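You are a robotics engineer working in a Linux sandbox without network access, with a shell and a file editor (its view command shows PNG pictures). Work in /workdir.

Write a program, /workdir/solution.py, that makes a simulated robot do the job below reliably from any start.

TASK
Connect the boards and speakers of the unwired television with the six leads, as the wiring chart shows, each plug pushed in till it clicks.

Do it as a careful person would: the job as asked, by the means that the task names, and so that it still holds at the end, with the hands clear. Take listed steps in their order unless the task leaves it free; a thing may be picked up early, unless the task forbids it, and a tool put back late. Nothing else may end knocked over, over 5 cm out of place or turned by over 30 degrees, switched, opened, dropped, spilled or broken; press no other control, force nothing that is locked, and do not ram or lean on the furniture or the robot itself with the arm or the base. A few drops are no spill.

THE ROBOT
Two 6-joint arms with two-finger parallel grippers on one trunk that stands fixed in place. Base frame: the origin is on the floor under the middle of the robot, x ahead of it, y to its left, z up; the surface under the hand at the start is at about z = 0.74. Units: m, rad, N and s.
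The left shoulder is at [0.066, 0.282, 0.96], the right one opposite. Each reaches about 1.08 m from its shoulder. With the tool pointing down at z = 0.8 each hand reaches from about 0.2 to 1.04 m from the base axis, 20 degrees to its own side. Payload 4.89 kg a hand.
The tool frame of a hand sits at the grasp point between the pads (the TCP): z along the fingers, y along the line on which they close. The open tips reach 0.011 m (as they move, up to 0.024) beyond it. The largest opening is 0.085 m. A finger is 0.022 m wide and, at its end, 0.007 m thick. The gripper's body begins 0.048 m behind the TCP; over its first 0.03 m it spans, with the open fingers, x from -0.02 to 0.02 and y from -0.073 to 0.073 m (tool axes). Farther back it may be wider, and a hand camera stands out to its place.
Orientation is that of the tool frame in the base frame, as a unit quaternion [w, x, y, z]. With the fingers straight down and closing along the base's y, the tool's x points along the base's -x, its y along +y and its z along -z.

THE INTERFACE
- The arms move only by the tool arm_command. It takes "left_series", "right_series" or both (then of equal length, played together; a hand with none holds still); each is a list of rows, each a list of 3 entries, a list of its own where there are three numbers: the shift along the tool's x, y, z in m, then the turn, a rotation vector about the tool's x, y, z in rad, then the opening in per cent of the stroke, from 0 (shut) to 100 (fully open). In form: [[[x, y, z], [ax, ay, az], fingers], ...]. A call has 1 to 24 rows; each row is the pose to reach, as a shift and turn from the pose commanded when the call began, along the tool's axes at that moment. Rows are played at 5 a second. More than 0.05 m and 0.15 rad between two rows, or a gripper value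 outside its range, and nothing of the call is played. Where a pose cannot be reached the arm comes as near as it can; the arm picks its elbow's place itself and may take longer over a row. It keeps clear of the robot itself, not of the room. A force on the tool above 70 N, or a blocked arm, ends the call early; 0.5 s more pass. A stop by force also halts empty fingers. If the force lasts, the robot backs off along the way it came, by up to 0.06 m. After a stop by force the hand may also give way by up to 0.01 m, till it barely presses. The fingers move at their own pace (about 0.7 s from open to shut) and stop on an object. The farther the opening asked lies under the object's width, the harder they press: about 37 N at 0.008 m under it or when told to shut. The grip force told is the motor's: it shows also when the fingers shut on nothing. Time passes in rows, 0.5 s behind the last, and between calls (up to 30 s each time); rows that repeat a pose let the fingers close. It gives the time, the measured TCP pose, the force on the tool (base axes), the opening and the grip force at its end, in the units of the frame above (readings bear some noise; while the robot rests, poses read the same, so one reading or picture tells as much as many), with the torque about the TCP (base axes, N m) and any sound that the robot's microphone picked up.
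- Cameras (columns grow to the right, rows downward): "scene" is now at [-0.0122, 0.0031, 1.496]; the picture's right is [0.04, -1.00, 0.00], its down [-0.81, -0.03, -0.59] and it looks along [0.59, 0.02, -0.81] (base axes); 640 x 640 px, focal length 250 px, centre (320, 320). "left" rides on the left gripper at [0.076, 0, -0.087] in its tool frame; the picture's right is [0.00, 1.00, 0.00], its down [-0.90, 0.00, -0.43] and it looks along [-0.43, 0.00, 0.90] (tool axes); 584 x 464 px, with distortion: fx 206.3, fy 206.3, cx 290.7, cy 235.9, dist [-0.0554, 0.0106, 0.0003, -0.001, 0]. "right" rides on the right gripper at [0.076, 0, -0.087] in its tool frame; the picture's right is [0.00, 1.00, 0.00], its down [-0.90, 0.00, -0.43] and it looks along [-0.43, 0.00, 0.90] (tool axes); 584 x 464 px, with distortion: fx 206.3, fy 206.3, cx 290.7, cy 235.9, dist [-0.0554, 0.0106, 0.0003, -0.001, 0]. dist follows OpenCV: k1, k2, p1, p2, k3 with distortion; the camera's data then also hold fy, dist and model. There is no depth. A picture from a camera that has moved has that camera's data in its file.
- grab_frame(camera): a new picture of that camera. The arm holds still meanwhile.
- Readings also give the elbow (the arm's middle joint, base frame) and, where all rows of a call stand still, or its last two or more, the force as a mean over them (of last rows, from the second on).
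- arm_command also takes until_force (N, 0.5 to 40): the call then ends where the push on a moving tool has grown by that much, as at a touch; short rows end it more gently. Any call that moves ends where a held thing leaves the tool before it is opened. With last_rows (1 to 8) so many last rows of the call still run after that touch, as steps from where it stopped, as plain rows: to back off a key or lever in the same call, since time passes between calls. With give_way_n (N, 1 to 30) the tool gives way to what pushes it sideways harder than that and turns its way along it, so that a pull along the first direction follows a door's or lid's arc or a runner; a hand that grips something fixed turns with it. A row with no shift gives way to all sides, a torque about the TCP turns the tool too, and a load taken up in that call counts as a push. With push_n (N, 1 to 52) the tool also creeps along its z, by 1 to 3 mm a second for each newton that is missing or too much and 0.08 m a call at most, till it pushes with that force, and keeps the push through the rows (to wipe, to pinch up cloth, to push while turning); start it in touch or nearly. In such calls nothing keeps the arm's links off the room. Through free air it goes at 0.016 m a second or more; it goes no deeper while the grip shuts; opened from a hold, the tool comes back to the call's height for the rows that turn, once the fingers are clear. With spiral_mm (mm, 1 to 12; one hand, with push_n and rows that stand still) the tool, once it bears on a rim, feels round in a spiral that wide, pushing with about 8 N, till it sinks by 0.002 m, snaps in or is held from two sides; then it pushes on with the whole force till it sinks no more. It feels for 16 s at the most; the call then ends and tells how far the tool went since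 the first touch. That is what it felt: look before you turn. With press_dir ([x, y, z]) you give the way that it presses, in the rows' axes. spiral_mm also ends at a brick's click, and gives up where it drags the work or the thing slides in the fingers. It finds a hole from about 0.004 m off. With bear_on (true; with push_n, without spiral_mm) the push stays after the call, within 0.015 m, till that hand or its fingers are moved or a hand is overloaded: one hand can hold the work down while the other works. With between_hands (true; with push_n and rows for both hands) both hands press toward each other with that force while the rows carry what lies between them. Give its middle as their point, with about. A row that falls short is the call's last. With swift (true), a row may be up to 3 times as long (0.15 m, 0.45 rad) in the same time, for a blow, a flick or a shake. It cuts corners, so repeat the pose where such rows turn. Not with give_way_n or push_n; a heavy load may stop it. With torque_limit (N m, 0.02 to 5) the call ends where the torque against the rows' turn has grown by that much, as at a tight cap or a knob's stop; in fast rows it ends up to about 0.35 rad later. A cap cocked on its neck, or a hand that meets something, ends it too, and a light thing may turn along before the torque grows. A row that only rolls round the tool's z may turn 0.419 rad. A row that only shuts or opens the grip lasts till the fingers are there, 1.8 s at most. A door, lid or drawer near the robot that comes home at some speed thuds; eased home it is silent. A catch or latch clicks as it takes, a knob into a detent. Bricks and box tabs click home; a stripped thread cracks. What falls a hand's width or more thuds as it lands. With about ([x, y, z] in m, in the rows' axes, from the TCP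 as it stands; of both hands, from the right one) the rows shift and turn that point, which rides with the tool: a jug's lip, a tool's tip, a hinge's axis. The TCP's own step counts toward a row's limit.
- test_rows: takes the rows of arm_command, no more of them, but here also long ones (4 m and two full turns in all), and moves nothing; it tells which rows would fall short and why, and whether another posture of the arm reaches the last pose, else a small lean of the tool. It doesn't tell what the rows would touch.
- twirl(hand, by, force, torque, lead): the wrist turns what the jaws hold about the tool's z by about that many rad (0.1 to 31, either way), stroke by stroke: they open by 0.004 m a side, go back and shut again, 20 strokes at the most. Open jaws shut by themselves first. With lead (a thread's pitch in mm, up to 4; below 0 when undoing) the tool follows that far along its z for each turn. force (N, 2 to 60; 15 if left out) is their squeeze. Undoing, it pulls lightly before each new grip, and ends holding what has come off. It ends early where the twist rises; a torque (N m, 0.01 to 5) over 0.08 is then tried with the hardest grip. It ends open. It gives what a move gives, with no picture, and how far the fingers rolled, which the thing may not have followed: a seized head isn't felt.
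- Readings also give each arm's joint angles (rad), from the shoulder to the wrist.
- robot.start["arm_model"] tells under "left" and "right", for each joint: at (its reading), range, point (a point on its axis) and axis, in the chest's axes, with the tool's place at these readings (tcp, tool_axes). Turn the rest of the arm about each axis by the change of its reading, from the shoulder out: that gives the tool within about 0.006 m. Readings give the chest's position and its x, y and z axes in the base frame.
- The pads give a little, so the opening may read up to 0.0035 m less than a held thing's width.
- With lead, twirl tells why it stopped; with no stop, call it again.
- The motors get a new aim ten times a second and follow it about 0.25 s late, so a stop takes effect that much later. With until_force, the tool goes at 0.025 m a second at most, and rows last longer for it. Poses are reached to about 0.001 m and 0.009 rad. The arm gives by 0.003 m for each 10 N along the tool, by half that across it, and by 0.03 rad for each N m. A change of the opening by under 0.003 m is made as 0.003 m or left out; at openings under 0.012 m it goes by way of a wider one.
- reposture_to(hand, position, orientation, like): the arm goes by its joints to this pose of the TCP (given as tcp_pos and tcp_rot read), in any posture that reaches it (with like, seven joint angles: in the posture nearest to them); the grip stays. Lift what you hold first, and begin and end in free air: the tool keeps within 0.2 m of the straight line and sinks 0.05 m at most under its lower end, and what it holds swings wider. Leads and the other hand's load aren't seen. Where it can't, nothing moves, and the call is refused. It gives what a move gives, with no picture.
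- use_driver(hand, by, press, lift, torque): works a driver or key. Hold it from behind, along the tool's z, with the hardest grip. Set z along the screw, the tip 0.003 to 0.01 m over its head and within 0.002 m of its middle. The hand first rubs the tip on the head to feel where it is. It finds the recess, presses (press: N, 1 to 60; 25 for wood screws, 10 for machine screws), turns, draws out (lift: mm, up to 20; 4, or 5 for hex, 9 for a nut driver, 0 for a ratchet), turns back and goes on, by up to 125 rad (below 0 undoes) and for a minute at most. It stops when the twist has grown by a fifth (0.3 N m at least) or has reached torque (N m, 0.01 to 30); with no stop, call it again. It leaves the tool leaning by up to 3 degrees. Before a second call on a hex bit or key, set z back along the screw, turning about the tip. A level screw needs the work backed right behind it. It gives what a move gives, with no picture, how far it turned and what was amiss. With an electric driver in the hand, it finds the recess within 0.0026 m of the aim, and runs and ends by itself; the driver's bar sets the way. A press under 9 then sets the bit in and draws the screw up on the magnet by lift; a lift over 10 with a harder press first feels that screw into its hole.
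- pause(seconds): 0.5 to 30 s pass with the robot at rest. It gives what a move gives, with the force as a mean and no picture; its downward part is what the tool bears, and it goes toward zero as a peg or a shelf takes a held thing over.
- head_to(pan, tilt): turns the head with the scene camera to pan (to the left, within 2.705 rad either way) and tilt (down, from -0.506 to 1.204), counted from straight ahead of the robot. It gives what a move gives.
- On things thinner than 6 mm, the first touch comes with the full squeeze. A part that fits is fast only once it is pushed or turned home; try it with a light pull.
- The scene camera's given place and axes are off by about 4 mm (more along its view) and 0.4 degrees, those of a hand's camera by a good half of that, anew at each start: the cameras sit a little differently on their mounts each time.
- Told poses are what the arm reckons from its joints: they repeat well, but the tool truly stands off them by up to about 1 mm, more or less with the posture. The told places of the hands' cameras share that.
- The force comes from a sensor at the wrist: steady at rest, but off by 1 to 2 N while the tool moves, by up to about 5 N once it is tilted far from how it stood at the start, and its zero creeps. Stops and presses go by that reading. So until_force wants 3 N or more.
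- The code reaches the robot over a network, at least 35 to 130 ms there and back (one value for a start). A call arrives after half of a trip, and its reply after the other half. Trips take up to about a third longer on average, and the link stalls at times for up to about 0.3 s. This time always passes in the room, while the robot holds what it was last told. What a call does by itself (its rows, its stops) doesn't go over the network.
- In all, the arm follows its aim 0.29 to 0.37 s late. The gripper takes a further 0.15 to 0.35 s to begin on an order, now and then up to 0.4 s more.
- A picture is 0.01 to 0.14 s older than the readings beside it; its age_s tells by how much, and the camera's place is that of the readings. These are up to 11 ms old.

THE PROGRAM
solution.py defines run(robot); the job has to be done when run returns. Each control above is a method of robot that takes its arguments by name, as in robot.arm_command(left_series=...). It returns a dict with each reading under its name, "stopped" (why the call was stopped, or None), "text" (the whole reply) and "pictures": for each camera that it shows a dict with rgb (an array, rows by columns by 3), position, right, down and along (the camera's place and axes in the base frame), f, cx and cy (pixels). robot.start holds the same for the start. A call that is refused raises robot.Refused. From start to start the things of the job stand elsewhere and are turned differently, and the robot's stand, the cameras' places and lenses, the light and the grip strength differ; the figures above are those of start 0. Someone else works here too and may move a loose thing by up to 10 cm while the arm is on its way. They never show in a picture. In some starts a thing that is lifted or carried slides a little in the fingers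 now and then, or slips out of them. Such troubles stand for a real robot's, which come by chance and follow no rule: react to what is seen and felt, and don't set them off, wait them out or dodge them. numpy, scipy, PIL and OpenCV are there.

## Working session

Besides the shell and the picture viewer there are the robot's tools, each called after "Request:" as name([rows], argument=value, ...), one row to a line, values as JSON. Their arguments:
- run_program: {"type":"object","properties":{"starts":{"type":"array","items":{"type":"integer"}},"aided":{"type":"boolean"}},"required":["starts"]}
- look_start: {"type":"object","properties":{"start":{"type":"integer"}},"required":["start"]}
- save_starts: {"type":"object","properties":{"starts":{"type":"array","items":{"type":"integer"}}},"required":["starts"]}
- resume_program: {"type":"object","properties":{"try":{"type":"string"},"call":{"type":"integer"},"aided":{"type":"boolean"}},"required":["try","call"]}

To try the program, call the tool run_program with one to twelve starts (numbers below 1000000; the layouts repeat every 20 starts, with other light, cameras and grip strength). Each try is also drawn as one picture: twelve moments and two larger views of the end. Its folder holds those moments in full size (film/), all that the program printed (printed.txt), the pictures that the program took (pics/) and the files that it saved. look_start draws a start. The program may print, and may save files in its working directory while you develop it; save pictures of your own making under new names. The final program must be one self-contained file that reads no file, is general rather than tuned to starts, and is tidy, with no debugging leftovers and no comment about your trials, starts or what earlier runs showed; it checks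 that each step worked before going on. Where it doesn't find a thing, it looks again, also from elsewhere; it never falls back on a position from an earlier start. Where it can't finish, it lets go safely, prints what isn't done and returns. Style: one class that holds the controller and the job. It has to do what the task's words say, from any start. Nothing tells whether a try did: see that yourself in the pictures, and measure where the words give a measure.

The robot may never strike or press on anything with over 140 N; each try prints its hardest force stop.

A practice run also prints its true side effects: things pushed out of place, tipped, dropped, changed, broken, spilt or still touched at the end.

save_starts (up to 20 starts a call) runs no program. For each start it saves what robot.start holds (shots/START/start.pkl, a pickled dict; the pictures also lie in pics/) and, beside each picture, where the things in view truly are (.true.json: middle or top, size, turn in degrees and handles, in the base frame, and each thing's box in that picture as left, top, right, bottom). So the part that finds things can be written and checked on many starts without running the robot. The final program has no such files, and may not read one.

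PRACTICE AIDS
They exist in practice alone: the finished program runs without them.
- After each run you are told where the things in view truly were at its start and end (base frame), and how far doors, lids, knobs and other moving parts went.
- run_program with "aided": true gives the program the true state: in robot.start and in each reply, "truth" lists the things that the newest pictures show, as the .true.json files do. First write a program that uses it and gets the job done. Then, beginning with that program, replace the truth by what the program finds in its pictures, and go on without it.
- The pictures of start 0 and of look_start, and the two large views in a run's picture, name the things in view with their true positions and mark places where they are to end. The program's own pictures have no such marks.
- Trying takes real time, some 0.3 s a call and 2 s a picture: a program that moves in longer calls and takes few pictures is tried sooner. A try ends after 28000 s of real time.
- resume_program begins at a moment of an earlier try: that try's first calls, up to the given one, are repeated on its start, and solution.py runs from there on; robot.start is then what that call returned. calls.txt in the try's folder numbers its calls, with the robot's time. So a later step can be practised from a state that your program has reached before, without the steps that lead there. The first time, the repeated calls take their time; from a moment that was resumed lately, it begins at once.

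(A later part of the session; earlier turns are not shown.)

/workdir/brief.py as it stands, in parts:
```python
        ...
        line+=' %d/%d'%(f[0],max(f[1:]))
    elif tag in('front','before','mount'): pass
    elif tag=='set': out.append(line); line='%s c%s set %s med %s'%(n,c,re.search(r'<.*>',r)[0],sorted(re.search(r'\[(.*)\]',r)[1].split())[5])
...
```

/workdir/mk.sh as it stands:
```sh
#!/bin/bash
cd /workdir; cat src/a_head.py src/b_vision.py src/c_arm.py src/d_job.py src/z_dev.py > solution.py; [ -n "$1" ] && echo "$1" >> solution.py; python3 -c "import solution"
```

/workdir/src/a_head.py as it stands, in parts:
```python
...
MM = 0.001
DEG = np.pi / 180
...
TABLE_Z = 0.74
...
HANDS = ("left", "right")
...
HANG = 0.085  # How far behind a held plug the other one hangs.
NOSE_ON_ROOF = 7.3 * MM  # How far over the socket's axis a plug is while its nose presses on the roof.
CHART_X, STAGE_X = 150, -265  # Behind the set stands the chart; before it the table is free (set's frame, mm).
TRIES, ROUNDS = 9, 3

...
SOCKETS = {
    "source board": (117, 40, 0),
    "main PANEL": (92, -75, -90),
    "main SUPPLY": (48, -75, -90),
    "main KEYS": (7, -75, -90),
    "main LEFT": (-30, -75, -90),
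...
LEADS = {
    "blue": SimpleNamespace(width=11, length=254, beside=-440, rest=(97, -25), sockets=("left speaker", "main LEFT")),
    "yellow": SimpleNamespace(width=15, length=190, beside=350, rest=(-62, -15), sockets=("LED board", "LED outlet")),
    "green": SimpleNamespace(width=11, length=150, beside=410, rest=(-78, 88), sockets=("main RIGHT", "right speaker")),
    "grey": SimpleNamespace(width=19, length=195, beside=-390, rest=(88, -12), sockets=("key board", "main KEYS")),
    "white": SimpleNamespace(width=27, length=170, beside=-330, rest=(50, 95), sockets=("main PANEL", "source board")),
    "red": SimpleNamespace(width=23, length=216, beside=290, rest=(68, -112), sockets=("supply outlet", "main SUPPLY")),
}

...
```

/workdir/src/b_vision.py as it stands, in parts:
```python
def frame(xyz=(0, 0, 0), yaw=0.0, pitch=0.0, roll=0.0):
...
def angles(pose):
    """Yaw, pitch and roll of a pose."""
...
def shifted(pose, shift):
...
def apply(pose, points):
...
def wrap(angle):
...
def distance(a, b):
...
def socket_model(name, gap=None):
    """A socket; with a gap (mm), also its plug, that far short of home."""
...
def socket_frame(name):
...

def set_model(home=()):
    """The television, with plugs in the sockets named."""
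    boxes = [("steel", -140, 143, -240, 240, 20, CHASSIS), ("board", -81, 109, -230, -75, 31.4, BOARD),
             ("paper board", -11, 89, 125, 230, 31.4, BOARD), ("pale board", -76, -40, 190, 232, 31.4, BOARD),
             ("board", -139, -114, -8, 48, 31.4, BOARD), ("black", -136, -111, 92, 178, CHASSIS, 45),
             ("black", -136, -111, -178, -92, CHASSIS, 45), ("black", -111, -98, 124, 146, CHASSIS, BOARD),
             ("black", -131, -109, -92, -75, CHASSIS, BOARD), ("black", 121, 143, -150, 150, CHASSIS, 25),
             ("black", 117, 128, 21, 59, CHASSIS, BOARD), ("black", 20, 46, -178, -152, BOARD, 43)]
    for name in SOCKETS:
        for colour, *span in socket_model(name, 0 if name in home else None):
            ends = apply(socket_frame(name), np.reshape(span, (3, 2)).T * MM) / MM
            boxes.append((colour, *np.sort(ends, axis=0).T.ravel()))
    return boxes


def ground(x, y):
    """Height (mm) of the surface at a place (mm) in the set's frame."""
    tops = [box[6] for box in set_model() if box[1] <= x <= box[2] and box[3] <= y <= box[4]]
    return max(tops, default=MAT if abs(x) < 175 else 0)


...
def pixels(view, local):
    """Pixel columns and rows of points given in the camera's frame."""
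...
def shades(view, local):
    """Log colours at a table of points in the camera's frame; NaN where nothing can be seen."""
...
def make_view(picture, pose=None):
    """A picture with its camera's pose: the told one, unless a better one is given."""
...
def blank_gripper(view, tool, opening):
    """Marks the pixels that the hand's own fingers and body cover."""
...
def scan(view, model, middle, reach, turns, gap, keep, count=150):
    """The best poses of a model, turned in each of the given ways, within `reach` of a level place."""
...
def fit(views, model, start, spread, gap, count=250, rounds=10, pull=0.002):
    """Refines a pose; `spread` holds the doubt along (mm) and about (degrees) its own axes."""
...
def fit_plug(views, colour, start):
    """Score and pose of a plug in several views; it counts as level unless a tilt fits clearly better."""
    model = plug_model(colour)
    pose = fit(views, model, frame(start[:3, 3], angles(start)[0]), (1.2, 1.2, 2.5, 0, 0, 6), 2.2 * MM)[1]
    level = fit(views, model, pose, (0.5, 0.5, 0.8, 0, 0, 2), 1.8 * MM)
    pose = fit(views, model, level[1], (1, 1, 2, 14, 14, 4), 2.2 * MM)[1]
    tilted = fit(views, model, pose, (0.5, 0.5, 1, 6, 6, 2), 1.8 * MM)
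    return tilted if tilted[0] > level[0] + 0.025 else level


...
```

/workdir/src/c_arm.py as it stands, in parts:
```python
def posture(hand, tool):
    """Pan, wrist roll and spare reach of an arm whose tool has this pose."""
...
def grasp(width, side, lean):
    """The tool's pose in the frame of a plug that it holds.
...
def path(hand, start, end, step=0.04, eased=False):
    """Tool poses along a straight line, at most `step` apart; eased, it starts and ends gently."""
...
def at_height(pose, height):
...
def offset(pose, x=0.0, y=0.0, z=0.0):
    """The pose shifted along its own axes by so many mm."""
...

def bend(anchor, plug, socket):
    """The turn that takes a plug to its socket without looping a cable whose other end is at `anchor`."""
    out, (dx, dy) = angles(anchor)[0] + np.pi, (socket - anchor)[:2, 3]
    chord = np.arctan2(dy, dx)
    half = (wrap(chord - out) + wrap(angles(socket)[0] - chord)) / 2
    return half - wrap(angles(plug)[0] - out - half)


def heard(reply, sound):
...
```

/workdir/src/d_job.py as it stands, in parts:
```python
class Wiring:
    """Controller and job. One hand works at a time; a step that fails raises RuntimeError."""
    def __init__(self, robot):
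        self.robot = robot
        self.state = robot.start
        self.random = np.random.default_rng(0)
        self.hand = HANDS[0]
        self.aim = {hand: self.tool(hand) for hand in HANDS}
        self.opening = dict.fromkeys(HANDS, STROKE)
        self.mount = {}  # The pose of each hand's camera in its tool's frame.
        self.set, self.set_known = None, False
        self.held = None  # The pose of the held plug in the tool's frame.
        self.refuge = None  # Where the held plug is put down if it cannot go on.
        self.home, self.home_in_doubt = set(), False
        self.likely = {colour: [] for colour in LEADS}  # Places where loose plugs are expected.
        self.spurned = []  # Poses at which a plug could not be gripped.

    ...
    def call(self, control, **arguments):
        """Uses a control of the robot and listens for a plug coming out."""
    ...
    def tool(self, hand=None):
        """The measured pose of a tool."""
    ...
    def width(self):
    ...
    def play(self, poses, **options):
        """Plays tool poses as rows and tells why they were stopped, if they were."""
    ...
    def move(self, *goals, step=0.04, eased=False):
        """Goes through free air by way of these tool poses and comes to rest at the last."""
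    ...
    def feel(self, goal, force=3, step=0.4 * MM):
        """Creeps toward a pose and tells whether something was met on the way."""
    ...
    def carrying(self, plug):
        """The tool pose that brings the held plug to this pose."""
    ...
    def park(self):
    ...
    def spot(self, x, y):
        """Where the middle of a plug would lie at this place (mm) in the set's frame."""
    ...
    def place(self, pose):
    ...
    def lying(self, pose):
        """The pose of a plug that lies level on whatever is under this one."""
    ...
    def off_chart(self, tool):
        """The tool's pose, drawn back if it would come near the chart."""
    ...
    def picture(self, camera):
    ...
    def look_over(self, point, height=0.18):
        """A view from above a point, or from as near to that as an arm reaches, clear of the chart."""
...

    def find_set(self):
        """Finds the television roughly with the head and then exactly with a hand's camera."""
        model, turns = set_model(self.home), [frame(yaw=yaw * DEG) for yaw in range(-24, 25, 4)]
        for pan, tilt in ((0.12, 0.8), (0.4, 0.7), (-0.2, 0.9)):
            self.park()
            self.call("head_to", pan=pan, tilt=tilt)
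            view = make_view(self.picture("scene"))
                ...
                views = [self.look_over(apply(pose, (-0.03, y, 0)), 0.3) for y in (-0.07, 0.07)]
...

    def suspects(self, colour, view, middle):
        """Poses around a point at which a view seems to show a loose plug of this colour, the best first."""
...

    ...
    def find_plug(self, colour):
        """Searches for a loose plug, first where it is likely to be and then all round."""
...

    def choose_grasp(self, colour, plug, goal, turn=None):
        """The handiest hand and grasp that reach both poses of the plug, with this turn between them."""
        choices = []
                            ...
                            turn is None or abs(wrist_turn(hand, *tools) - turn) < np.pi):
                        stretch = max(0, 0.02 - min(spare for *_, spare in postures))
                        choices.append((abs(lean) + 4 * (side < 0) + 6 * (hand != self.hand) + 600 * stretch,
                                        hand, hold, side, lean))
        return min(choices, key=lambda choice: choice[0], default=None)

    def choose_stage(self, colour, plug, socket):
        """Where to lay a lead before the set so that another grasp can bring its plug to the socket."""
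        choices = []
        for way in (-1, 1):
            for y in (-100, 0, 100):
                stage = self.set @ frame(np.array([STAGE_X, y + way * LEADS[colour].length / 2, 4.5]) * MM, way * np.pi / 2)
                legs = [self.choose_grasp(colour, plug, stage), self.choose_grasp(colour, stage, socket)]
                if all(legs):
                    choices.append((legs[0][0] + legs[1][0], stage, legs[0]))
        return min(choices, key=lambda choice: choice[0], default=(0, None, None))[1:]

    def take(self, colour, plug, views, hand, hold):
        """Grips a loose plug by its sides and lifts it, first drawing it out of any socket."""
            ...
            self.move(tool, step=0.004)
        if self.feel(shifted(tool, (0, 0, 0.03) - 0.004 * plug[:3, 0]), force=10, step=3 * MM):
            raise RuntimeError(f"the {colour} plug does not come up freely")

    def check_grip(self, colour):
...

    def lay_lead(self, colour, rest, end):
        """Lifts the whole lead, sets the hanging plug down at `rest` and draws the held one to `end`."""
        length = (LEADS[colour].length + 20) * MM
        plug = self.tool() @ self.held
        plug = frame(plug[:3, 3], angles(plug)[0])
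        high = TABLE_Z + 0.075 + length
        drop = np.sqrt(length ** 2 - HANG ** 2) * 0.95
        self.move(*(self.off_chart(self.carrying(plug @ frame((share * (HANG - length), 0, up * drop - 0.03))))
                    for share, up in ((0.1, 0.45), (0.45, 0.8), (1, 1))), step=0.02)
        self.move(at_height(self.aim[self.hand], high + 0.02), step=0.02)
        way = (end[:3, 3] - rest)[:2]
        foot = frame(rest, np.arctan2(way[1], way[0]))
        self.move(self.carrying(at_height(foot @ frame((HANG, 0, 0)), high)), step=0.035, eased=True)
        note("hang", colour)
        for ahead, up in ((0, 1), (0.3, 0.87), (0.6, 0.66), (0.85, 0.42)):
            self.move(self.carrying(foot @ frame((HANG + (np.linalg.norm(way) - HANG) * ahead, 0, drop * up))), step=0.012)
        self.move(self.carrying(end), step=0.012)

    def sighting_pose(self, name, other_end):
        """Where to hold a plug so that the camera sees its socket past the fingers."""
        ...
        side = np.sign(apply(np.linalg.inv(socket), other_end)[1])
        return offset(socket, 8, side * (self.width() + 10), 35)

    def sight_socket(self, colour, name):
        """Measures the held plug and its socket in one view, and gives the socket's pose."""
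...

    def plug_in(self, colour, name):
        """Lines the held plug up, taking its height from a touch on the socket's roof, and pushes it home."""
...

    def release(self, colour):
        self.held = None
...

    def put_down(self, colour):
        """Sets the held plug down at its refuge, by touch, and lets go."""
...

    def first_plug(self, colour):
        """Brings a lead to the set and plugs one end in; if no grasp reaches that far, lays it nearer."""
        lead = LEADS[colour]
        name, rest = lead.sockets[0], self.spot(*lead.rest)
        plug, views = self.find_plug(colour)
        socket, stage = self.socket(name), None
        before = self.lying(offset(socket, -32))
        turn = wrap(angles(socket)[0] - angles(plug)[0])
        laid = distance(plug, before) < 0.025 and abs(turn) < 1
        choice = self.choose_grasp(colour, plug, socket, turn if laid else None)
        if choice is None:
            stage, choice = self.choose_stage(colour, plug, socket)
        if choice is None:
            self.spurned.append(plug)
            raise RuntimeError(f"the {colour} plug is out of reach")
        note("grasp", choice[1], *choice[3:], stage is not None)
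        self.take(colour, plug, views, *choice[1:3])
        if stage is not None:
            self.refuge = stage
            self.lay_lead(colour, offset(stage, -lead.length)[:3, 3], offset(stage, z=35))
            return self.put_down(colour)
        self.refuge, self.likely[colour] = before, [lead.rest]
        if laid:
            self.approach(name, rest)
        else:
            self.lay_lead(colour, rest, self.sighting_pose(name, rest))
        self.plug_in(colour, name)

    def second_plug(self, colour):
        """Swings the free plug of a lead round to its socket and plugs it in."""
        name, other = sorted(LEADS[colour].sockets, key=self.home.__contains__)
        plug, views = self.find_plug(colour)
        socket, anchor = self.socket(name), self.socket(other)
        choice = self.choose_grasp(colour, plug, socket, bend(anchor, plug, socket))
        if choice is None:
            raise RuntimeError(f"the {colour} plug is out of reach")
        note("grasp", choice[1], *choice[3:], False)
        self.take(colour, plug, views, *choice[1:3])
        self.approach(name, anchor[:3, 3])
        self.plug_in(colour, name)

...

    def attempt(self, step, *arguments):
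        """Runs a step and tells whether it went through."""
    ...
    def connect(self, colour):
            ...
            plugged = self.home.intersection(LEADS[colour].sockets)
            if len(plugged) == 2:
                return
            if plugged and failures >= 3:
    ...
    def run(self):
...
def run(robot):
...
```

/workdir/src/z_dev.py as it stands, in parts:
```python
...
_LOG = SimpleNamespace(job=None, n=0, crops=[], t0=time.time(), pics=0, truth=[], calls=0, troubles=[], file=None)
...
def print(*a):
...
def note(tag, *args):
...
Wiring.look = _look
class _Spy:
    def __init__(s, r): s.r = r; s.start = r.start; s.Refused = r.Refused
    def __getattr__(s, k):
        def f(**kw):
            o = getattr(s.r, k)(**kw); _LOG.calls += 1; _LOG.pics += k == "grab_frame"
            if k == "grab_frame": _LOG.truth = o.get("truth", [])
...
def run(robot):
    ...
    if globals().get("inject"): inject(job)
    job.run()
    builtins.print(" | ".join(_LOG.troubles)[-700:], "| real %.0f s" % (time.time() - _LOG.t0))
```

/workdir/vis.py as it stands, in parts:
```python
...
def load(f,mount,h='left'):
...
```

View /workdir/runs/012_start25/film.png

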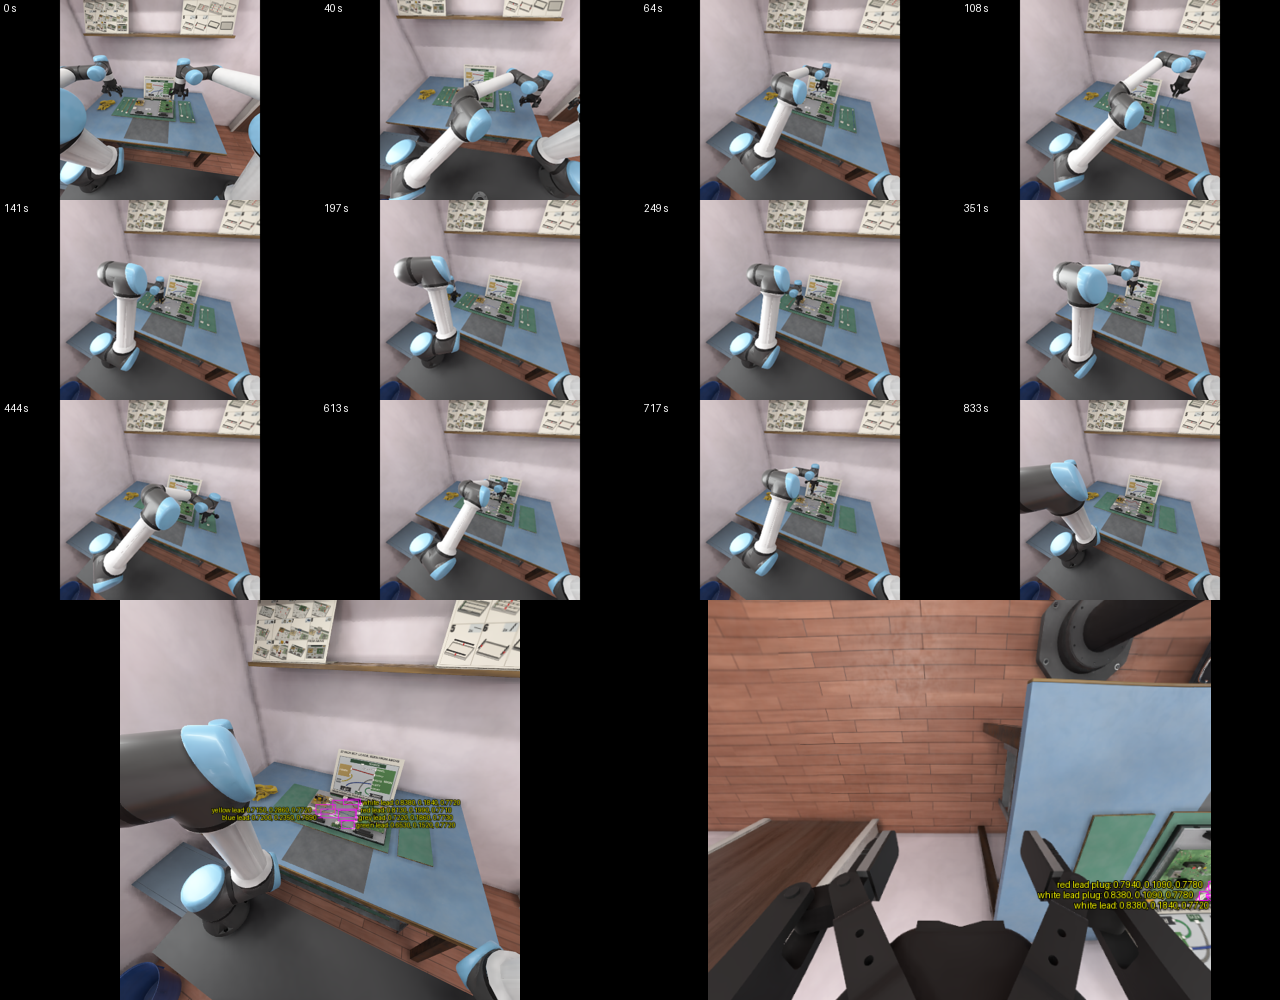

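```bash
cd /workdir; cat > top.py <<'E'
# top.py run:n[:i] ... : rectified top views of stored notes in the set's frame
from ds import *
import sys
ims=[]
for a in sys.argv[1:]:
    f=a.split(':'); tag,name,views,found,S,hand,mount=pickle.load(open('runs/%s/n%03d.pkl'%(f[0].replace('_','_start'),int(f[1])),'rb'))
    d=views[int(f[2]) if len(f)>2 else -1]; v=SimpleNamespace(**d); v.log=np.float32(d['rgb'])
    xs=np.arange(170,-190,-0.7); ys=np.arange(260,-260,-0.7)
    P=np.stack(np.broadcast_arrays(xs[:,None],ys,30.),-1)*MM
    im=np.nan_to_num(shades(v,apply(np.linalg.inv(v.pose)@S,P))).astype(np.uint8)[...,::-1].copy()
    for x in range(-150,151,50):
        for y in range(-250,251,50):
            cv2.circle(im,(int((260-y)/.7),int((170-x)/.7)),2,(255,0,255),-1)
        cv2.putText(im,str(x),(2,int((170-x)/.7)),0,.4,(0,255,255),1)
    for y in range(-250,251,50): cv2.putText(im,str(y),(int((260-y)/.7)-10,12),0,.4,(0,255,255),1)
    ims.append(im)
cv2.imwrite('v/a.png',np.vstack(ims))
E
python3 top.py 012_25:158 012_25:153; head -30 ds.py
```

```text
from vis import *
def dataset(pattern='runs/011_start*/data.pkl'):
    out=[]
    for f in sorted(glob.glob(pattern)):
        D=pickle.load(open(f,'rb')); groups={}
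        for d in D:
            v=make_view(d['pic'],d['tool']@d['mount']); blank_gripper(v,d['tool'],d['opening']); v.rgb=d['pic']['rgb']; v.tool=d['tool']; v.truth=d['truth']
            groups.setdefault(d['tag'][0],SimpleNamespace(t=d['tag'][1],views=[],set=d['set'],colour=d['tag'][1]['name'].split()[0],run=f[5:].split('/')[0])).views.append(v)
        out+=[g for g in groups.values() if len(g.views)==3]
    return out
def crop0(v,c,half=24,sc=3):
    u=np.int32(np.ravel(pixels(v,apply(np.linalg.inv(v.pose),[c]))))-half
    return cv2.warpAffine(v.rgb,np.float32([[sc,0,-(u[0]-0.5)*sc-0.5],[0,sc,-(u[1]-0.5)*sc-0.5]]),(2*half*sc,)*2,flags=cv2.INTER_CUBIC)
if __name__=='__main__':
    G=dataset(); ims=[]
    for i,g in enumerate(G):
        o=crop0(g.views[2],g.t['centre'],26,3); cv2.putText(o,'%d %s t%d h%d'%(i,g.colour[:3],g.t['tilt'],1000*np.diff(g.t['foot_top_z'])[0]+.5),(2,11),0,0.42,(255,0,255),1); ims.append(o)
    tile(ims,10); print(len(G))
```

View /workdir/v/a.png

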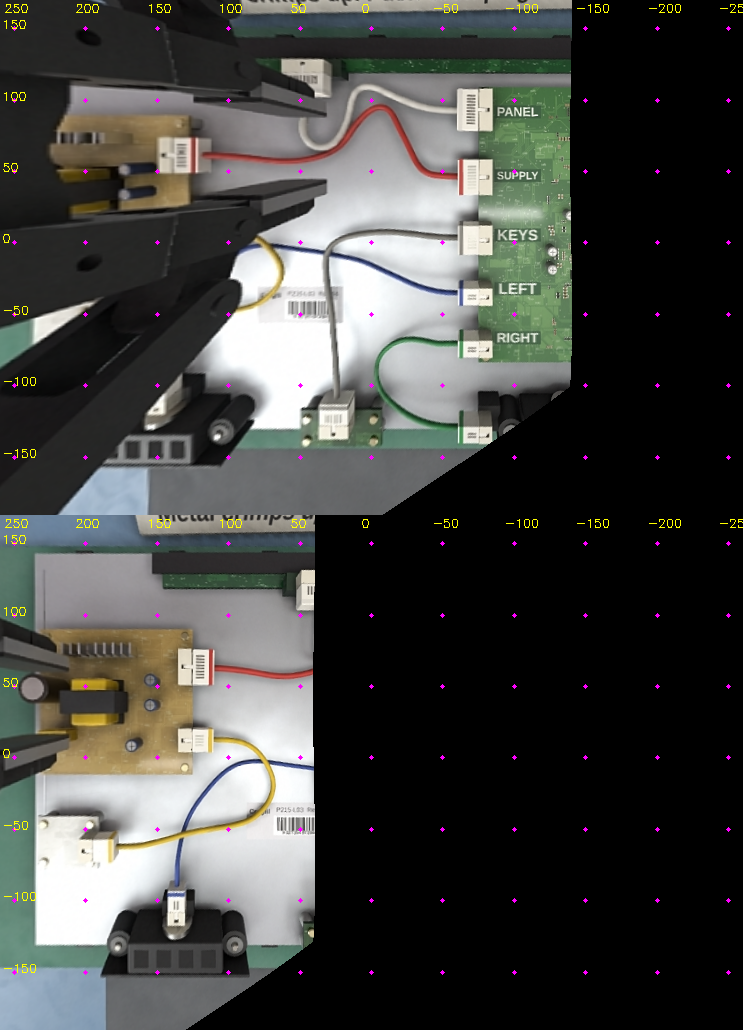

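```bash
cd /workdir; python3 brief.py 012_22 | cut -c1-230 | head -24; python3 brief.py 012_39 | cut -c1-230 | head -42
```

```text
== 012_22
3 c15 set <867.8 -5.7 740.0|-1.7 -0.0 0.0> med 0.01
4 c19 set <558.5 369.8 740.0|1.2 -0.0 0.0> med 0.00
5 c28 set <845.8 30.1 740.0|-0.1 -0.0 0.0> med 0.37
6 c32 R blue [0.36] R+-5 {0.36 -156,-429,11,-179 T-1,-1,1 p0} tch1.4 w11 held0.14(-0.5 T-1,-0,-0 p0) eaker0.37(0.5,0.5) roof7.4 1:12!
18 c61 R blue [0.11][0.26][0.09][0.18][0.37] R+0 {0.28 -19,-45,26,-129 T1,-1,2 p0} tch2.7 w11 held0.17(0.9 T-2,-0,1 p0)  LEFT0.31(0.6,1.4) roof6.7 1:10!
34 c93 L yellow [0.46] L+0 {0.44 -116,352,11,-179 T-1,1,1 p0} tch0.3 w15 held0.24(-0.7 T-1,-0,1 p0) board0.43(2.7,1.2) roof6.4 0:11!
46 c121 L yellow [0.44] L-0 {0.33 -58,-26,27,-91 T1,-1,1 p0} tch1.0 w15 held0.20(-0.2 T1,-0,1 p0) utlet0.30(-2.0,0.5) roof6.3 1:9!
58 c143 L green [0.41] L+0 {0.41 -95,411,12,180 T-1,0,0 p0} tch0.0 w11 held0.20(-0.5 T0,0,1 p1) RIGHT0.42(-0.2,1.2) roof5.6 -0:12!
70 c172 L green [0.42] L+0 {0.34 -78,99,25,98 T-0,-0,3 p0} tch2.7 w11 held0.20(1.2 T-0,-1,1 p-1) eaker0.40(-0.0,-0.0) roof6.1 0:10!
82 c197 R grey [0.41] R+0 {0.40 -127,-374,12,-179 T-1,-0,-0 p0} w19 held0.24(-0.0 T-0,-0,0 p0) board0.40(0.8,0.5) roof7.2 0:11!
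93 c225 R grey [0.31] L--15 {0.29 98,-36,26,-23 T-1,-0,2 p0} tch1.3 w19 held0.20(-1.3 T1,-0,1 p0)  KEYS0.35(-2.8,0.7) roof6.1 -2:14 1:9!
106 c254 R white [0.45] R+0STAGE {0.50 -115,-316,12,-179 T-1,-0,1 p0} tch0.9 w27
113 c279 R white [0.51] R-35 {0.38 -265,-185,3,-90 T-1,-1,2 p0} tch1.0 w27 held0.21(-1.5 T0,-0,0 p0) PANEL0.01(-1.8,0.7)
  Trouble: the main PANEL socket is not where it was
123 c313 set <559.2 -144.9 740.0|0.2 -0.0 0.0> med -0.03
124 c320 set <578.4 446.0 740.0|-16.6 -0.0 0.0> med -0.02
125 c329 set <561.9 -179.4 740.0|0.4 -0.0 0.0> med -0.03
126 c333 set <576.3 -38.3 740.0|3.6 -0.0 0.0> med -0.03
127 c342 set <869.0 -8.5 740.0|-0.2 -0.0 0.0> med 0.00
128 c346 set <603.2 -256.3 740.0|13.7 -0.0 0.0> med 0.00
  Trouble: the television was not found
129 c356 set <574.3 -145.4 740.0|1.8 -0.0 0.0> med -0.04
130 c360 set <869.2 -7.3 740.0|-1.0 -0.0 0.0> med 0.00
== 012_39
3 c14 set <846.2 129.5 740.0|-0.2 -0.0 0.0> med 0.37
4 c18 R blue [0.39] R+0STAGE {0.35 -149,-446,12,179 T-0,0,0 p0} tch0.8 w11
11 c44 R blue [0.36] L+0 {0.34 -265,-227,4,-90 T-1,-0,1 p11} w11 held0.20(-0.5 T-1,-0,1 p11) eaker0.44(1.1,-0.1) roof7.8 -1:17 1:17
  Trouble: the blue plug did not click into the left speaker socket
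23 c88 set <842.9 129.7 740.0|0.4 -0.0 0.0> med 0.37
24 c90 L blue [0.30] L+0 {0.34 -59,138,28,-175,25,-1 T-1,-1,1 p25} w11 held0.24(-0.1 T-1,-0,-0 p0) eaker0.41(0.7,-0.1) roof7.5 2:8!
35 c113 L blue [0.30] L+10 {0.35 81,-38,28,-82 T-1,-0,1 p0} tch0.3 w11 held0.23(0.4 T-0,0,1 p0)  LEFT0.41(0.4,1.1) roof6.1 0:11!
47 c134 L yellow [0.44] L+0 {0.38 -109,351,11,180 T-0,-0,1 p0} tch0.9 w15 held0.22(0.3 T-1,0,0 p0) board0.37(1.2,1.3) roof7.2 1:11!
59 c162 L yellow [0.43] L-0 {0.37 -58,-26,28,-91 T0,0,0 p0} tch0.3 w15 held0.09(-0.9 T0,-0,0 p0) utlet0.28(-1.0,-0.0) roof6.6 0:10!
71 c184 L green [0.41] L+0 {0.40 -87,411,11,-180 T0,-0,1 p0} tch1.2 w11 held0.25(1.1 T-2,-0,1 p0) RIGHT0.39(0.5,1.1) roof7.4 0:12!
83 c213 L green [0.35] L+0 {0.37 -76,100,27,97 T1,-0,1 p0} tch1.4 w11 held0.22(1.0 T-1,-0,1 p0) eaker0.37(0.1,0.1) roof7.0 0:10!
95 c238 R grey [0.35] R+0 {0.36 -118,-390,12,179 T-1,1,-0 p0} tch0.5 w19 held0.19(0.7 T-1,0,-1 p0) board0.41(0.9,-1.2) roof7.5 1:12!
107 c270 L grey [0.29] L+5 {0.27 88,-58,26,-35 T0,-0,3 p1} tch1.6 w19 held0.29(0.4 T-1,-0,0 p1)  KEYS0.40(0.9,0.8) roof6.9 0:10!
119 c293 L white [0.56] R+0STAGE {0.43 -103,-331,12,178 T-0,-0,0 p0} tch1.2 w27
126 c321 R white [0.56] L+20 {0.46 -265,-185,2,-91 T0,-0,3 p0} tch2.2 w27 held0.25(0.9 T-0,-0,1 p-1) PANEL0.48(-0.3,0.4) roof6.8 -3:14 -1:10!
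139 c354 L white [0.37] L--5 {0.38 46,114,27,112 T0,-0,1 p0} tch1.5 w27 held0.17(-0.6 T0,1,1 p0) board0.39(-2.6,0.0) roof6.4 1:15!
151 c376 L red [0.42] L+0 {0.42 -119,291,12,180 T-0,-0,0 p0} tch0.5 w23 held0.29(0.1 T-1,-0,1 p0) utlet0.40(1.4,-1.5) roof6.8 -0:9!
163 c404 L red [0.42] L+5 {0.40 41,-116,40,-97 T-1,0,2 p8} w23 held0.29(0.5 T-0,0,2 p8) UPPLY0.45(1.7,0.9) roof7.2 -3:19 -3:20
  Trouble: the red plug did not click into the main SUPPLY socket
175 c439 set <842.0 129.0 740.0|0.4 -0.0 0.0> med 0.20
176 c441 L red [0.41] L+5 {0.41 43,-106,37,-93 T-1,-0,2 p7} tch0.5 w23
  Trouble: the red plug does not come up freely
183 c456 L red [0.41] L+5 {0.35 45,-105,37,-92 T-1,-0,2 p7} tch1.0 w23
  Trouble: the red plug does not come up freely
190 c471 L red [0.33] L+0 {0.34 60,126,37,91 T-1,-0,1 p2} w23
  ! c482  ['heard: pop']
 w23 held0.28(-0.0 T-0,-0,2 p2) utlet0.37(1.9,1.7) roof6.1 -1:11!
seat 201 34/28 38/29 38/29 36/29 39/24 39/23 34/23 32/19 43/32 46/31 37/29
212 c523 L red [0.43] L+0 {0.41 35,-105,38,-98 T-1,-0,0 p6} tch9.0
  Trouble: something is in the fingers' way at the red plug
218 c532 L red [0.36][0.28][0.32][0.18][0.13][0.20][0.10][0.20][0.32][0.10][0.10][0.11][0.10][0.08][0.01][0.01]
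  Trouble: no loose red plug was found
234 c564 L red [0.39] L+0 {0.40 35,-105,38,-98 T-1,-0,0 p6} tch8.8
  Trouble: something is in the fingers' way at the red plug
240 c572 L red [0.35] L+0 {0.29 62,125,37,90 T-0,-0,1 p2} w23
  ! c583  ['heard: pop']
 w23 held0.29(-0.0 T-0,0,2 p2) utlet0.41(-0.0,-0.2) roof6.4 -0:10!
seat 251 37/28 39/25 35/27 39/23 38/20 39/22 31/21 36/19 46/35 51/32 36/27
262 c624 L red [0.39] L+0 {0.38 34,-105,37,-98 T-1,-0,1 p6} tch9.4
  Trouble: something is in the fingers' way at the red plug
268 c633 L red [0.40][0.18][0.32][0.20][0.14][0.21][0.10][0.21][0.33][0.08][0.14][0.07][0.08][0.06][0.01][0.01]
```

```bash
cd /workdir; grep -h " set " runs/012_*/log.txt | awk '{print $6,$7,$8,$9}' | sort -r | uniq | head -22 | tr '\n' ';'; echo; cat > t17.py <<'E'
from ds import *
tag,name,views,found,S,hand,mount=pickle.load(open('runs/012_start25/n158.pkl','rb'))
d=views[0]
def vis_share(w,side,lean,off):
    hold=grasp(w,side,lean*DEG); plug=offset(np.eye(4),*off); tool=plug@hold
    v=SimpleNamespace(**d); v.log=np.zeros((464,584,3),np.float32); v.pose=tool@mount; blank_gripper(v,tool,w*MM)
    c=np.array([(x,y,z) for x in(-24,6) for y in(-w/2,w/2) for z in(-4.5,4.5)])*MM
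    m=np.zeros((464,584),np.uint8); cv2.fillConvexPoly(m,cv2.convexHull(np.int32(np.column_stack(pixels(v,apply(np.linalg.inv(v.pose)@plug,c))))),1); v.log[m>0]=np.nan
    P=np.stack(np.broadcast_arrays(np.linspace(-4,12.4,9)[:,None],np.linspace(-w/2-4,w/2+4,9),4.7),-1)*MM
    return np.isfinite(shades(v,apply(np.linalg.inv(v.pose),P))[...,0]).mean()
for w in (11,19,27):
  for side in (1,-1):
    out=''
    for l in range(-15,46,10):
        lean=side*l; held=np.linalg.inv(grasp(w,side,lean*DEG))
        if side>0: offs=[(-14-12*max(held[2,0],0),0,28)]
        else: offs=[(8,w+10,35),(8+35*np.sin(max(l,0)*DEG),w+10,35),(-10,w+14,30)]
        out+=' | %d: '%l+' '.join('%.2f'%vis_share(w,side,lean,o) for o in offs)
    print(w,side,out)
E
python3 t17.py
```

```text
0.07 0.12 <846.2 129.5;0.06 0.09 <847.8 79.2;0.05 0.14 <746.1 179.3;0.05 0.10 <745.7 80.5;0.04 0.17 <745.9 130.5;0.04 0.13 <842.9 129.7;0.03 -0.13 <867.8 -5.7;0.03 -0.11 <780.9 179.6;0.01 0.08 <845.8 30.1;-0.10 -0.10 <579.3 -60.6;-0.10 -0.10 <564.5 371.1;-0.10 -0.09 <576.3 -184.5;-0.09 0.02 <846.8 79.8;-0.09 -0.16 <552.5 -128.0;-0.09 -0.16 <551.3 -121.7;-0.09 -0.16 <549.9 -139.6;-0.09 -0.16 <549.6 -117.2;-0.09 -0.16 <549.3 -120.1;-0.09 -0.15 <555.2 -133.7;-0.09 -0.15 <553.0 -186.5;-0.09 -0.15 <552.2 -203.8;-0.09 -0.15 <549.6 -135.9;
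11 1  | -15: 1.00 | -5: 1.00 | 5: 1.00 | 15: 1.00 | 25: 1.00 | 35: 1.00 | 45: 1.00
11 -1  | -15: 0.96 0.96 0.73 | -5: 0.77 0.77 0.48 | 5: 0.62 0.70 0.15 | 15: 0.53 0.70 0.01 | 25: 0.28 0.70 0.00 | 35: 0.09 0.63 0.00 | 45: 0.00 0.57 0.00
19 1  | -15: 1.00 | -5: 1.00 | 5: 1.00 | 15: 1.00 | 25: 1.00 | 35: 1.00 | 45: 1.00
19 -1  | -15: 0.93 0.93 0.73 | -5: 0.80 0.80 0.53 | 5: 0.68 0.75 0.25 | 15: 0.60 0.75 0.07 | 25: 0.37 0.74 0.00 | 35: 0.14 0.68 0.00 | 45: 0.01 0.63 0.00
27 1  | -15: 1.00 | -5: 1.00 | 5: 1.00 | 15: 1.00 | 25: 1.00 | 35: 1.00 | 45: 1.00
27 -1  | -15: 0.98 0.98 0.74 | -5: 0.83 0.83 0.59 | 5: 0.73 0.78 0.32 | 15: 0.62 0.77 0.12 | 25: 0.46 0.75 0.01 | 35: 0.21 0.70 0.00 | 45: 0.04 0.65 0.00
```

```bash
cd /workdir; cat > t18.py <<'E'
exec(open('t17.py').read().split('for w in (11')[0])
for a,b,c,z in [(8,35,10,35),(12,35,10,35),(16,30,10,35),(12,35,16,35),(14,30,12,28),(18,30,10,30),(20,25,4,35)]:
    print((a,b,c,z),' | '.join(' '.join('%.2f'%vis_share(w,-1,-l,(a+b*np.sin(l*DEG),w+c,z)) for l in (-15,0,15,30,45)) for w in (11,27)))
E
python3 t18.py
```

```text
(8, 35, 10, 35) 0.73 0.70 0.70 0.70 0.57 | 0.79 0.78 0.77 0.75 0.65
(12, 35, 10, 35) 0.83 0.80 0.80 0.79 0.63 | 0.86 0.85 0.84 0.83 0.74
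(16, 30, 10, 35) 0.96 0.89 0.85 0.80 0.67 | 0.98 0.91 0.90 0.85 0.74
(12, 35, 16, 35) 0.95 0.95 0.96 0.94 0.89 | 0.95 0.93 0.93 0.91 0.85
(14, 30, 12, 28) 0.85 0.85 0.84 0.83 0.78 | 0.85 0.86 0.88 0.88 0.80
(18, 30, 10, 30) 0.89 0.85 0.89 0.85 0.75 | 0.93 0.90 0.93 0.91 0.81
(20, 25, 4, 35) 1.00 0.94 0.86 0.72 0.51 | 1.00 0.94 0.90 0.81 0.65
```

```bash
cd /workdir; cp -r src src_012; python3 - <<'E'
import re
def sub(f,a,b):
    s=open('src/'+f).read(); assert s.count(a)==1,(f,a,s.count(a)); open('src/'+f,'w').write(s.replace(a,b))
# order, rest
g='''    "green": SimpleNamespace(width=11, length=150, beside=410, rest=(-78, 88), sockets=("main RIGHT", "right speaker")),\n'''
sub('a_head.py',g,'')
sub('a_head.py','''rest=(68, -112), sockets=("supply outlet", "main SUPPLY")),\n''','''rest=(-102, -44), sockets=("supply outlet", "main SUPPLY")),\n'''+g)
sub('a_head.py','TRIES, ROUNDS = 9, 3','TRIES, ROUNDS, TIME_LIMIT = 9, 3, 5000')
# set model
sub('b_vision.py','''def set_model(home=()):
    """The television, with plugs in the sockets named."""
    boxes = [(''','''def set_model(home=None):
    """The television's big parts; with `home`, also its sockets, and plugs in those named."""
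    boxes = [(''')
sub('b_vision.py','''    for name in SOCKETS:
        for colour, *span in socket_model(name, 0''','''    for name in SOCKETS if home is not None else ():
        for colour, *span in socket_model(name, 0''')
sub('b_vision.py','for box in set_model() if','for box in set_model(()) if')
sub('b_vision.py','''    return tilted if tilted[0] > level[0] + 0.025 else level
''','''    if tilted[0] > level[0] + 0.025:
        return tilted
    pose = fit(views, model, level[1], (1, 1, 2, 0, 10, 3), 2.2 * MM)[1]
    pose = fit(views, model, pose, (0.5, 0.5, 1, 0, 5, 2), 1.5 * MM, count=500)[1] @ frame(pitch=-2 * DEG)
    return (level[0], pose) if abs(angles(pose)[1]) > 4 * DEG else level
''')
s=open('src/d_job.py').read()
a=s.index('    def find_set(self):'); b=s.index('    def suspects(')
s=s[:a]+'''    def guess_set(self):
        """Rough poses of the television: where it was last seen, then as the head's camera shows it."""
        if self.set is not None:
            yield self.set
        turns = [frame(yaw=yaw * DEG) for yaw in range(-24, 25, 4)]
        for pan, tilt in ((0.12, 0.8), (0.4, 0.7), (-0.2, 0.9)):
            self.park()
            self.call("head_to", pan=pan, tilt=tilt)
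            view = make_view(self.picture("scene"))
            for _, pose in scan(view, set_model(), np.array([0.72, 0.1, TABLE_Z]), 0.35, turns, 16 * MM, 2, count=400):
                yield pose

    def find_set(self):
        """Measures the television with a hand's camera, and believes the pose if the sockets show there."""
        for pose in self.guess_set():
            views = [self.look_over(apply(pose, (-0.03, y, 0)), 0.3) for y in (-0.07, 0.07)]
            rough, pose = fit(views, set_model(), pose, (10, 10, 0, 0, 0, 3), 10 * MM, count=600)
            score, pose = fit(views, set_model(self.home), pose, (2, 2, 0, 0, 0, 0.7), 4 * MM, count=900)
            sockets = [max(fit([view], socket_model(name, 0 if name in self.home else None), pose @ socket_frame(name),
                               (1.5, 1.5, 0, 0, 0, 0), 2.5 * MM, count=100, rounds=5)[0] for view in views)
                       for name in SOCKETS]
            note("set", rough, score, pose, np.array(sockets))
            note("setviews", "set", views, [(score, pose)])
            if np.median(sockets) > 0.14:
                self.set, self.set_known = pose, True
                return
        raise RuntimeError("the television was not found")

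'''+s[b:]
open('src/d_job.py','w').write(s)
sub('d_job.py','''    def choose_grasp(self, colour, plug, goal, turn=None):
        """The handiest hand and grasp that reach both poses of the plug, with this turn between them."""''',
'''    def choose_grasp(self, colour, plug, goal, turn=None, via=None):
        """The handiest hand and grasp that reach both poses of the plug, with this turn between them.

        A pose on the way should be reached too, but need not.
        """''')
sub('d_job.py','''                        stretch = max(0, 0.02 - min(spare for *_, spare in postures))
''','''                        stretch = max(0, 0.02 - min(spare for *_, spare in postures))
                        stretch += 0 if via is None else max(0, -posture(hand, via @ hold)[2])
''')
sub('d_job.py','''    def choose_stage(self, colour, plug, socket):
        """Where to lay a lead before the set so that another grasp can bring its plug to the socket."""
        choices = []
''','''    def choose_stage(self, colour, plug, socket, rest):
        """Where to lay a lead on its way to the socket, if anywhere, and the grasp to start with."""
        via = touchdown(colour, rest, offset(socket, -14))
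        direct = self.choose_grasp(colour, plug, socket, via=via)
        choices = [(direct[0], None, direct)] if direct else []
''')
sub('d_job.py','''self.choose_grasp(colour, stage, socket)]
                if all(legs):
                    choices.append((legs[0][0] + legs[1][0], stage, legs[0]))''','''self.choose_grasp(colour, stage, socket, via=via)]
                if all(legs):
                    choices.append((legs[0][0] + legs[1][0] + 20, stage, legs[0]))''')
sub('d_job.py','''        if self.feel(shifted(tool, (0, 0, 0.03) - 0.004 * plug[:3, 0]), force=10, step=3 * MM):
            raise RuntimeError(f"the {colour} plug does not come up freely")''','''        for rise, back in ((0.012, 0), (0.03, 0.004)):
            if self.feel(shifted(tool, (0, 0, rise) - back * plug[:3, 0]), force=10, step=3 * MM):
                raise RuntimeError(f"the {colour} plug does not come up freely")''')
s=open('src/d_job.py').read()
a=s.index('    def lay_lead('); b=s.index('    def sighting_pose(')
s=s[:a]+'''    def lay_lead(self, colour, rest, end):
        """Lifts the whole lead, sets the hanging plug down at `rest` and draws the held one to `end`."""
        length, landing = (LEADS[colour].length + 20) * MM, touchdown(colour, rest, end)
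        plug = self.tool() @ self.held
        plug = frame(plug[:3, 3], angles(plug)[0])
        high, drop = TABLE_Z + 0.075 + length, landing[2, 3] - rest[2]
        self.move(*(self.off_chart(self.carrying(plug @ frame((share * (HANG - length), 0, up * drop - 0.03))))
                    for share, up in ((0.1, 0.45), (0.45, 0.8), (1, 1))), step=0.02)
        self.move(at_height(self.aim[self.hand], high + 0.02), step=0.02)
        self.move(self.carrying(at_height(landing, high)), step=0.035, eased=True)
        self.check_grip(colour)
        run_out = np.linalg.norm((end - landing)[:2, 3])
        for ahead, up in ((0, 1), (0.3, 0.87), (0.6, 0.66), (0.85, 0.42)):
            self.move(self.carrying(landing @ frame((run_out * ahead, 0, drop * (up - 1)))), step=0.012)
        self.move(self.carrying(end), step=0.012)

'''+s[b:]
a=s.index('    def plug_in('); b=s.index('    def release(')
s=s[:a]+'''    def push_home(self, colour, name):
        """Lines the held plug up, taking its height from the socket's roof, pushes, and tells whether it clicked."""
        socket = self.sight_socket(colour, name)
        self.move(at_height(self.carrying(offset(socket, -2.8)), self.aim[self.hand][2, 3]),
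                  self.carrying(offset(socket, -2.8, 0, 12)), step=0.008)
        if not self.feel(self.carrying(offset(socket, -2.8, 0, 3.5))):
            raise RuntimeError(f"the {colour} plug missed the roof of the {name} socket")
        note("roof", np.linalg.inv(socket) @ self.tool() @ self.held)
        socket = at_height(socket, (self.tool() @ self.held)[2, 3] - NOSE_ON_ROOF)
        self.move(*(self.carrying(offset(socket, x, 0, z)) for x, z in ((-3, 9.5), (-12, 9.5), (-12, 0), (-9, 0))), step=0.004)
        depth = 0
        for beyond, step in ((4.5, 5), (8, 20)):
            self.play(path(self.hand, self.aim[self.hand], self.carrying(offset(socket, depth + beyond)), step * MM))
            clicked = heard(self.state, "snap")
            depth = (np.linalg.inv(socket) @ self.tool() @ self.held)[0, 3] / MM
            note("push", beyond, (np.linalg.inv(socket) @ self.tool() @ self.held)[:3, 3] / MM, -np.array(self.state[self.hand + "_force"]) @ socket[:3, :3], clicked)
            self.play([self.carrying(offset(socket, depth if clicked else depth - 2))] * 2)
            if clicked or heard(self.state, "snap"):
                self.set = shifted(self.set, max(depth - 1, 0) * MM * socket[:3, 0])
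                return True
        self.move(self.carrying(offset(socket, depth - 12)), step=2 * MM)
        self.move(self.carrying(offset(socket, depth - 12, 0, 30)), step=0.012)
        return False

    def plug_in(self, colour, name, other_end):
        """Pushes the held plug home; a plug that jams may sit askew in the fingers, so it is tilted either way."""
        gripped = self.held
        for tilt in (0, 7, -7):
            self.held = gripped @ frame((-0.007, 0, 0), pitch=tilt * DEG) @ frame((0.007, 0, 0))
            tool = self.carrying(self.sighting_pose(name, other_end))
            self.move(at_height(tool, max(tool[2, 3], self.aim[self.hand][2, 3])), tool, step=0.012)
            if self.push_home(colour, name):
                self.home.add(name)
                return self.release(colour)
        self.held, self.set_known = gripped, False
        raise RuntimeError(f"the {colour} plug did not click into the {name} socket")

'''+s[b:]
a=s.index('    def first_plug('); b=s.index('    def attempt(')
s=s[:a]+'''    def first_plug(self, colour):
        """Brings a lead to the set and plugs one end in; if no grasp is good for all the way, lays it nearer."""
        lead = LEADS[colour]
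        name = lead.sockets[0]
        plug, views = self.find_plug(colour)
        rest = self.spot(*(lead.rest + self.random.uniform(-15, 15, 2) * (colour in self.laid)))
        socket = self.socket(name)
        before = self.lying(offset(socket, -32))
        turn = wrap(angles(socket)[0] - angles(plug)[0])
        in_place = distance(plug, before) < 0.025 and abs(turn) < 1 and self.choose_grasp(colour, plug, socket, turn)
        stage, choice = (None, in_place) if in_place else self.choose_stage(colour, plug, socket, rest)
        if choice is None:
            self.spurned.append(plug)
            raise RuntimeError(f"the {colour} plug is out of reach")
        note("grasp", choice[1], *choice[3:], stage is not None)
        self.take(colour, plug, views, *choice[1:3])
        if stage is not None:
            self.refuge = stage
            self.lay_lead(colour, offset(stage, -lead.length)[:3, 3], offset(stage, z=35))
            return self.put_down(colour)
        self.refuge, self.likely[colour] = before, [lead.rest]
        if not in_place:
            self.laid.add(colour)
            self.lay_lead(colour, rest, self.sighting_pose(name, rest))
        self.plug_in(colour, name, rest)

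    def second_plug(self, colour):
        """Swings the free plug of a lead round to its socket and plugs it in."""
        name, other = sorted(LEADS[colour].sockets, key=self.home.__contains__)
        plug, views = self.find_plug(colour)
        socket, anchor = self.socket(name), self.socket(other)
        choice = self.choose_grasp(colour, plug, socket, bend(anchor, plug, socket))
        if choice is None:
            raise RuntimeError(f"the {colour} plug is out of reach")
        note("grasp", choice[1], *choice[3:], False)
        self.take(colour, plug, views, *choice[1:3])
        self.move(self.carrying(shifted(self.sighting_pose(name, anchor[:3, 3]), (0, 0, 0.015))), step=0.012)
        self.plug_in(colour, name, anchor[:3, 3])

'''+s[b:]
open('src/d_job.py','w').write(s)
sub('d_job.py','return offset(socket, 8, side * (self.width() + 10), 35)','return offset(socket, 12 - 35 * self.held[2, 0], side * (self.width() + 16), 35)')
sub('d_job.py','''        self.spurned = []  # Poses''','''        self.laid = set()  # Leads that were laid into the set before; they are laid a little otherwise next time.
        self.spurned = []  # Poses''')
sub('d_job.py','''            if len(plugged) == 2:
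                return''','''            if len(plugged) == 2 or self.state["clock"] > TIME_LIMIT:
                return''')
sub('c_arm.py','''def bend(anchor''','''def touchdown(colour, rest, end):
    """The pose of a held plug, heading for `end`, at which the hanging plug lands at `rest`."""
    dx, dy = (end[:3, 3] - rest)[:2]
    drop = 0.95 * np.sqrt(((LEADS[colour].length + 20) * MM) ** 2 - HANG ** 2)
    return frame(rest, np.arctan2(dy, dx)) @ frame((HANG, 0, drop))


def bend(anchor''')
sub('z_dev.py','''            o = getattr(s.r, k)(**kw);''','''            if time.time() - _LOG.t0 > CAP: raise _Over()
            o = getattr(s.r, k)(**kw);''')
sub('z_dev.py','class _Spy:','CAP = 3000\nclass _Over(Exception): pass\nclass _Spy:')
sub('z_dev.py','    job.run()\n','    try: job.run()\n    except _Over: print("CAP")\n')
E
sed -i "s/elif tag in('front','before','mount')/elif tag in('front','before','mount','setviews')/" brief.py
./mk.sh; cat > t19.py <<'E'
# offline: grasp/stage choices for every layout
from vis import *
import re
class R: start={h+k:v for h in HANDS for k,v in(('_tcp_pos',[.5,0,1]),('_tcp_rot',[0,0,1,0]))}
for sx,sy in [(.846,.03),(.846,.08),(.846,.13),(.746,.08),(.746,.13),(.746,.18),(.796,.13)]:
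    j=Wiring(R); j.set=frame((sx,sy,TABLE_Z)); out=''
    for c,l in LEADS.items():
        plug=j.set@frame(np.array([-l.length/2+12-(15 if c=='blue' else 0),l.beside,11])*MM,np.pi); s=j.socket(l.sockets[0]); rest=j.spot(*l.rest); out+=' | '+c[:3]
        for k in range(3):
            st,ch=j.choose_stage(c,plug,s,rest); j.hand=ch[1]
            out+=' %s%s%d(%.0f)'%(ch[1][0].upper(),'+-'[ch[3]<0],ch[3]*ch[4],ch[0])
            if st is None: break
            plug=st; out+='>%.0f'%j.place(st)[1]
        p2=frame(rest,np.arctan2(*(rest-s[:3,3])[1::-1])); s2=j.socket(l.sockets[1]); ch=j.choose_grasp(c,p2,s2,bend(s,p2,s2)); j.hand=ch[1] if ch else j.hand
        out+=' 2:'+('%s%s%d'%(ch[1][0].upper(),'+-'[ch[3]<0],ch[3]*ch[4]) if ch else 'NONE')
    print(sx,sy,out)
E
python3 t19.py
```

```text
Traceback (most recent call last):
  File "/workdir/t19.py", line 6, in <module>
    j=Wiring(R); j.set=frame((sx,sy,TABLE_Z)); out=''
      ^^^^^^
NameError: name 'Wiring' is not defined. Did you mean: 'Warning'?
```

```bash
cd /workdir; head -8 vis.py; sed -i 's/^from vis import \*/from solution import *\nfrom builtins import print/' t19.py; python3 t19.py; python3 - <<'E'
import json,glob
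S=set()
for f in glob.glob('/workdir/shots/*/pics/*scene*.true.json'):
    for t in json.load(open(f)) if isinstance(json.load(open(f)),list) else json.load(open(f))['things']:
        if 'tele' in t['name'] or t['name'].startswith('TV'): S.add((int(f.split('/')[3]),t['name'],*[round(x,3) for x in (t.get('centre') or t.get('top'))[:2]]))
print(sorted(S)[:24])
E
```

```text
import pickle,json,time,glob,sys
exec(open('/workdir/src/a_head.py').read()+open('/workdir/src/b_vision.py').read()+open('/workdir/src/c_arm.py').read())
def toolpose(r,h):
    q=r[h+'_tcp_rot']; T=np.eye(4); T[:3,:3]=Rotation.from_quat([q[1],q[2],q[3],q[0]]).as_matrix(); T[:3,3]=r[h+'_tcp_pos']; return T
def draw(im,view,model,pose,sc,org=(0,0),col=(255,0,255)):
    for b in model:
        s=np.reshape(b[1:],(3,2))*MM
        C=np.array([[s[0,i],s[1,j],s[2,k]] for i in(0,1) for j in(0,1) for k in(0,1)])
0.846 0.03  | blu R+0(6)>-227 L+-10(18) 2:L+15 | yel L+0(0) 2:L-0 | gre R+-10(18) 2:L--15 | whi R+0(6)>-185 R-40(79) 2:NONE | red L+0(6) 2:R+-10 | gre L+0(6) 2:L+0
0.846 0.08  | blu R+0(6)>-227 L+-5(16) 2:L+10 | yel L+0(0) 2:L-0 | gre R+0(6)>-198 L+0(6) 2:L--10 | whi R+0(6)>-185 L+35(51) 2:L+10 | red L+0(0) 2:L+15 | gre L+0(0) 2:L+0
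0.846 0.13  | blu R+0(6)>-227 L+-5(11) 2:L+5 | yel L+0(0) 2:L-0 | gre R+0(6)>-198 L+0(6) 2:L--5 | whi R+0(6)>-185 L+25(39) 2:L--5 | red L+0(0) 2:L+5 | gre L+0(0) 2:L+0
0.746 0.08  | blu R+0(6)>-227 L+0(6) 2:L+0 | yel L+0(0) 2:L-0 | gre R+0(6) 2:R+5 | whi L+-5(14) 2:L+0 | red L+0(0) 2:L+0 | gre L+0(0) 2:L+0
0.746 0.13  | blu L+-10(11) 2:L+0 | yel L+0(0) 2:L-0 | gre L+-5(8) 2:L-0 | whi L+0(0) 2:L-0 | red L+0(0) 2:L+0 | gre L+0(0) 2:L+0
0.746 0.18  | blu L+0(0) 2:L+0 | yel L+0(0) 2:L-0 | gre L+0(0) 2:L-0 | whi L+0(0) 2:L-0 | red L+0(0) 2:L+0 | gre L+0(0) 2:L+0
0.796 0.13  | blu R+0(6)>-227 L+0(6) 2:L+0 | yel L+0(0) 2:L-0 | gre L+-15(20) 2:L-0 | whi L+-5(14) 2:L-0 | red L+0(0) 2:L+0 | gre L+0(0) 2:L+0
[]
```

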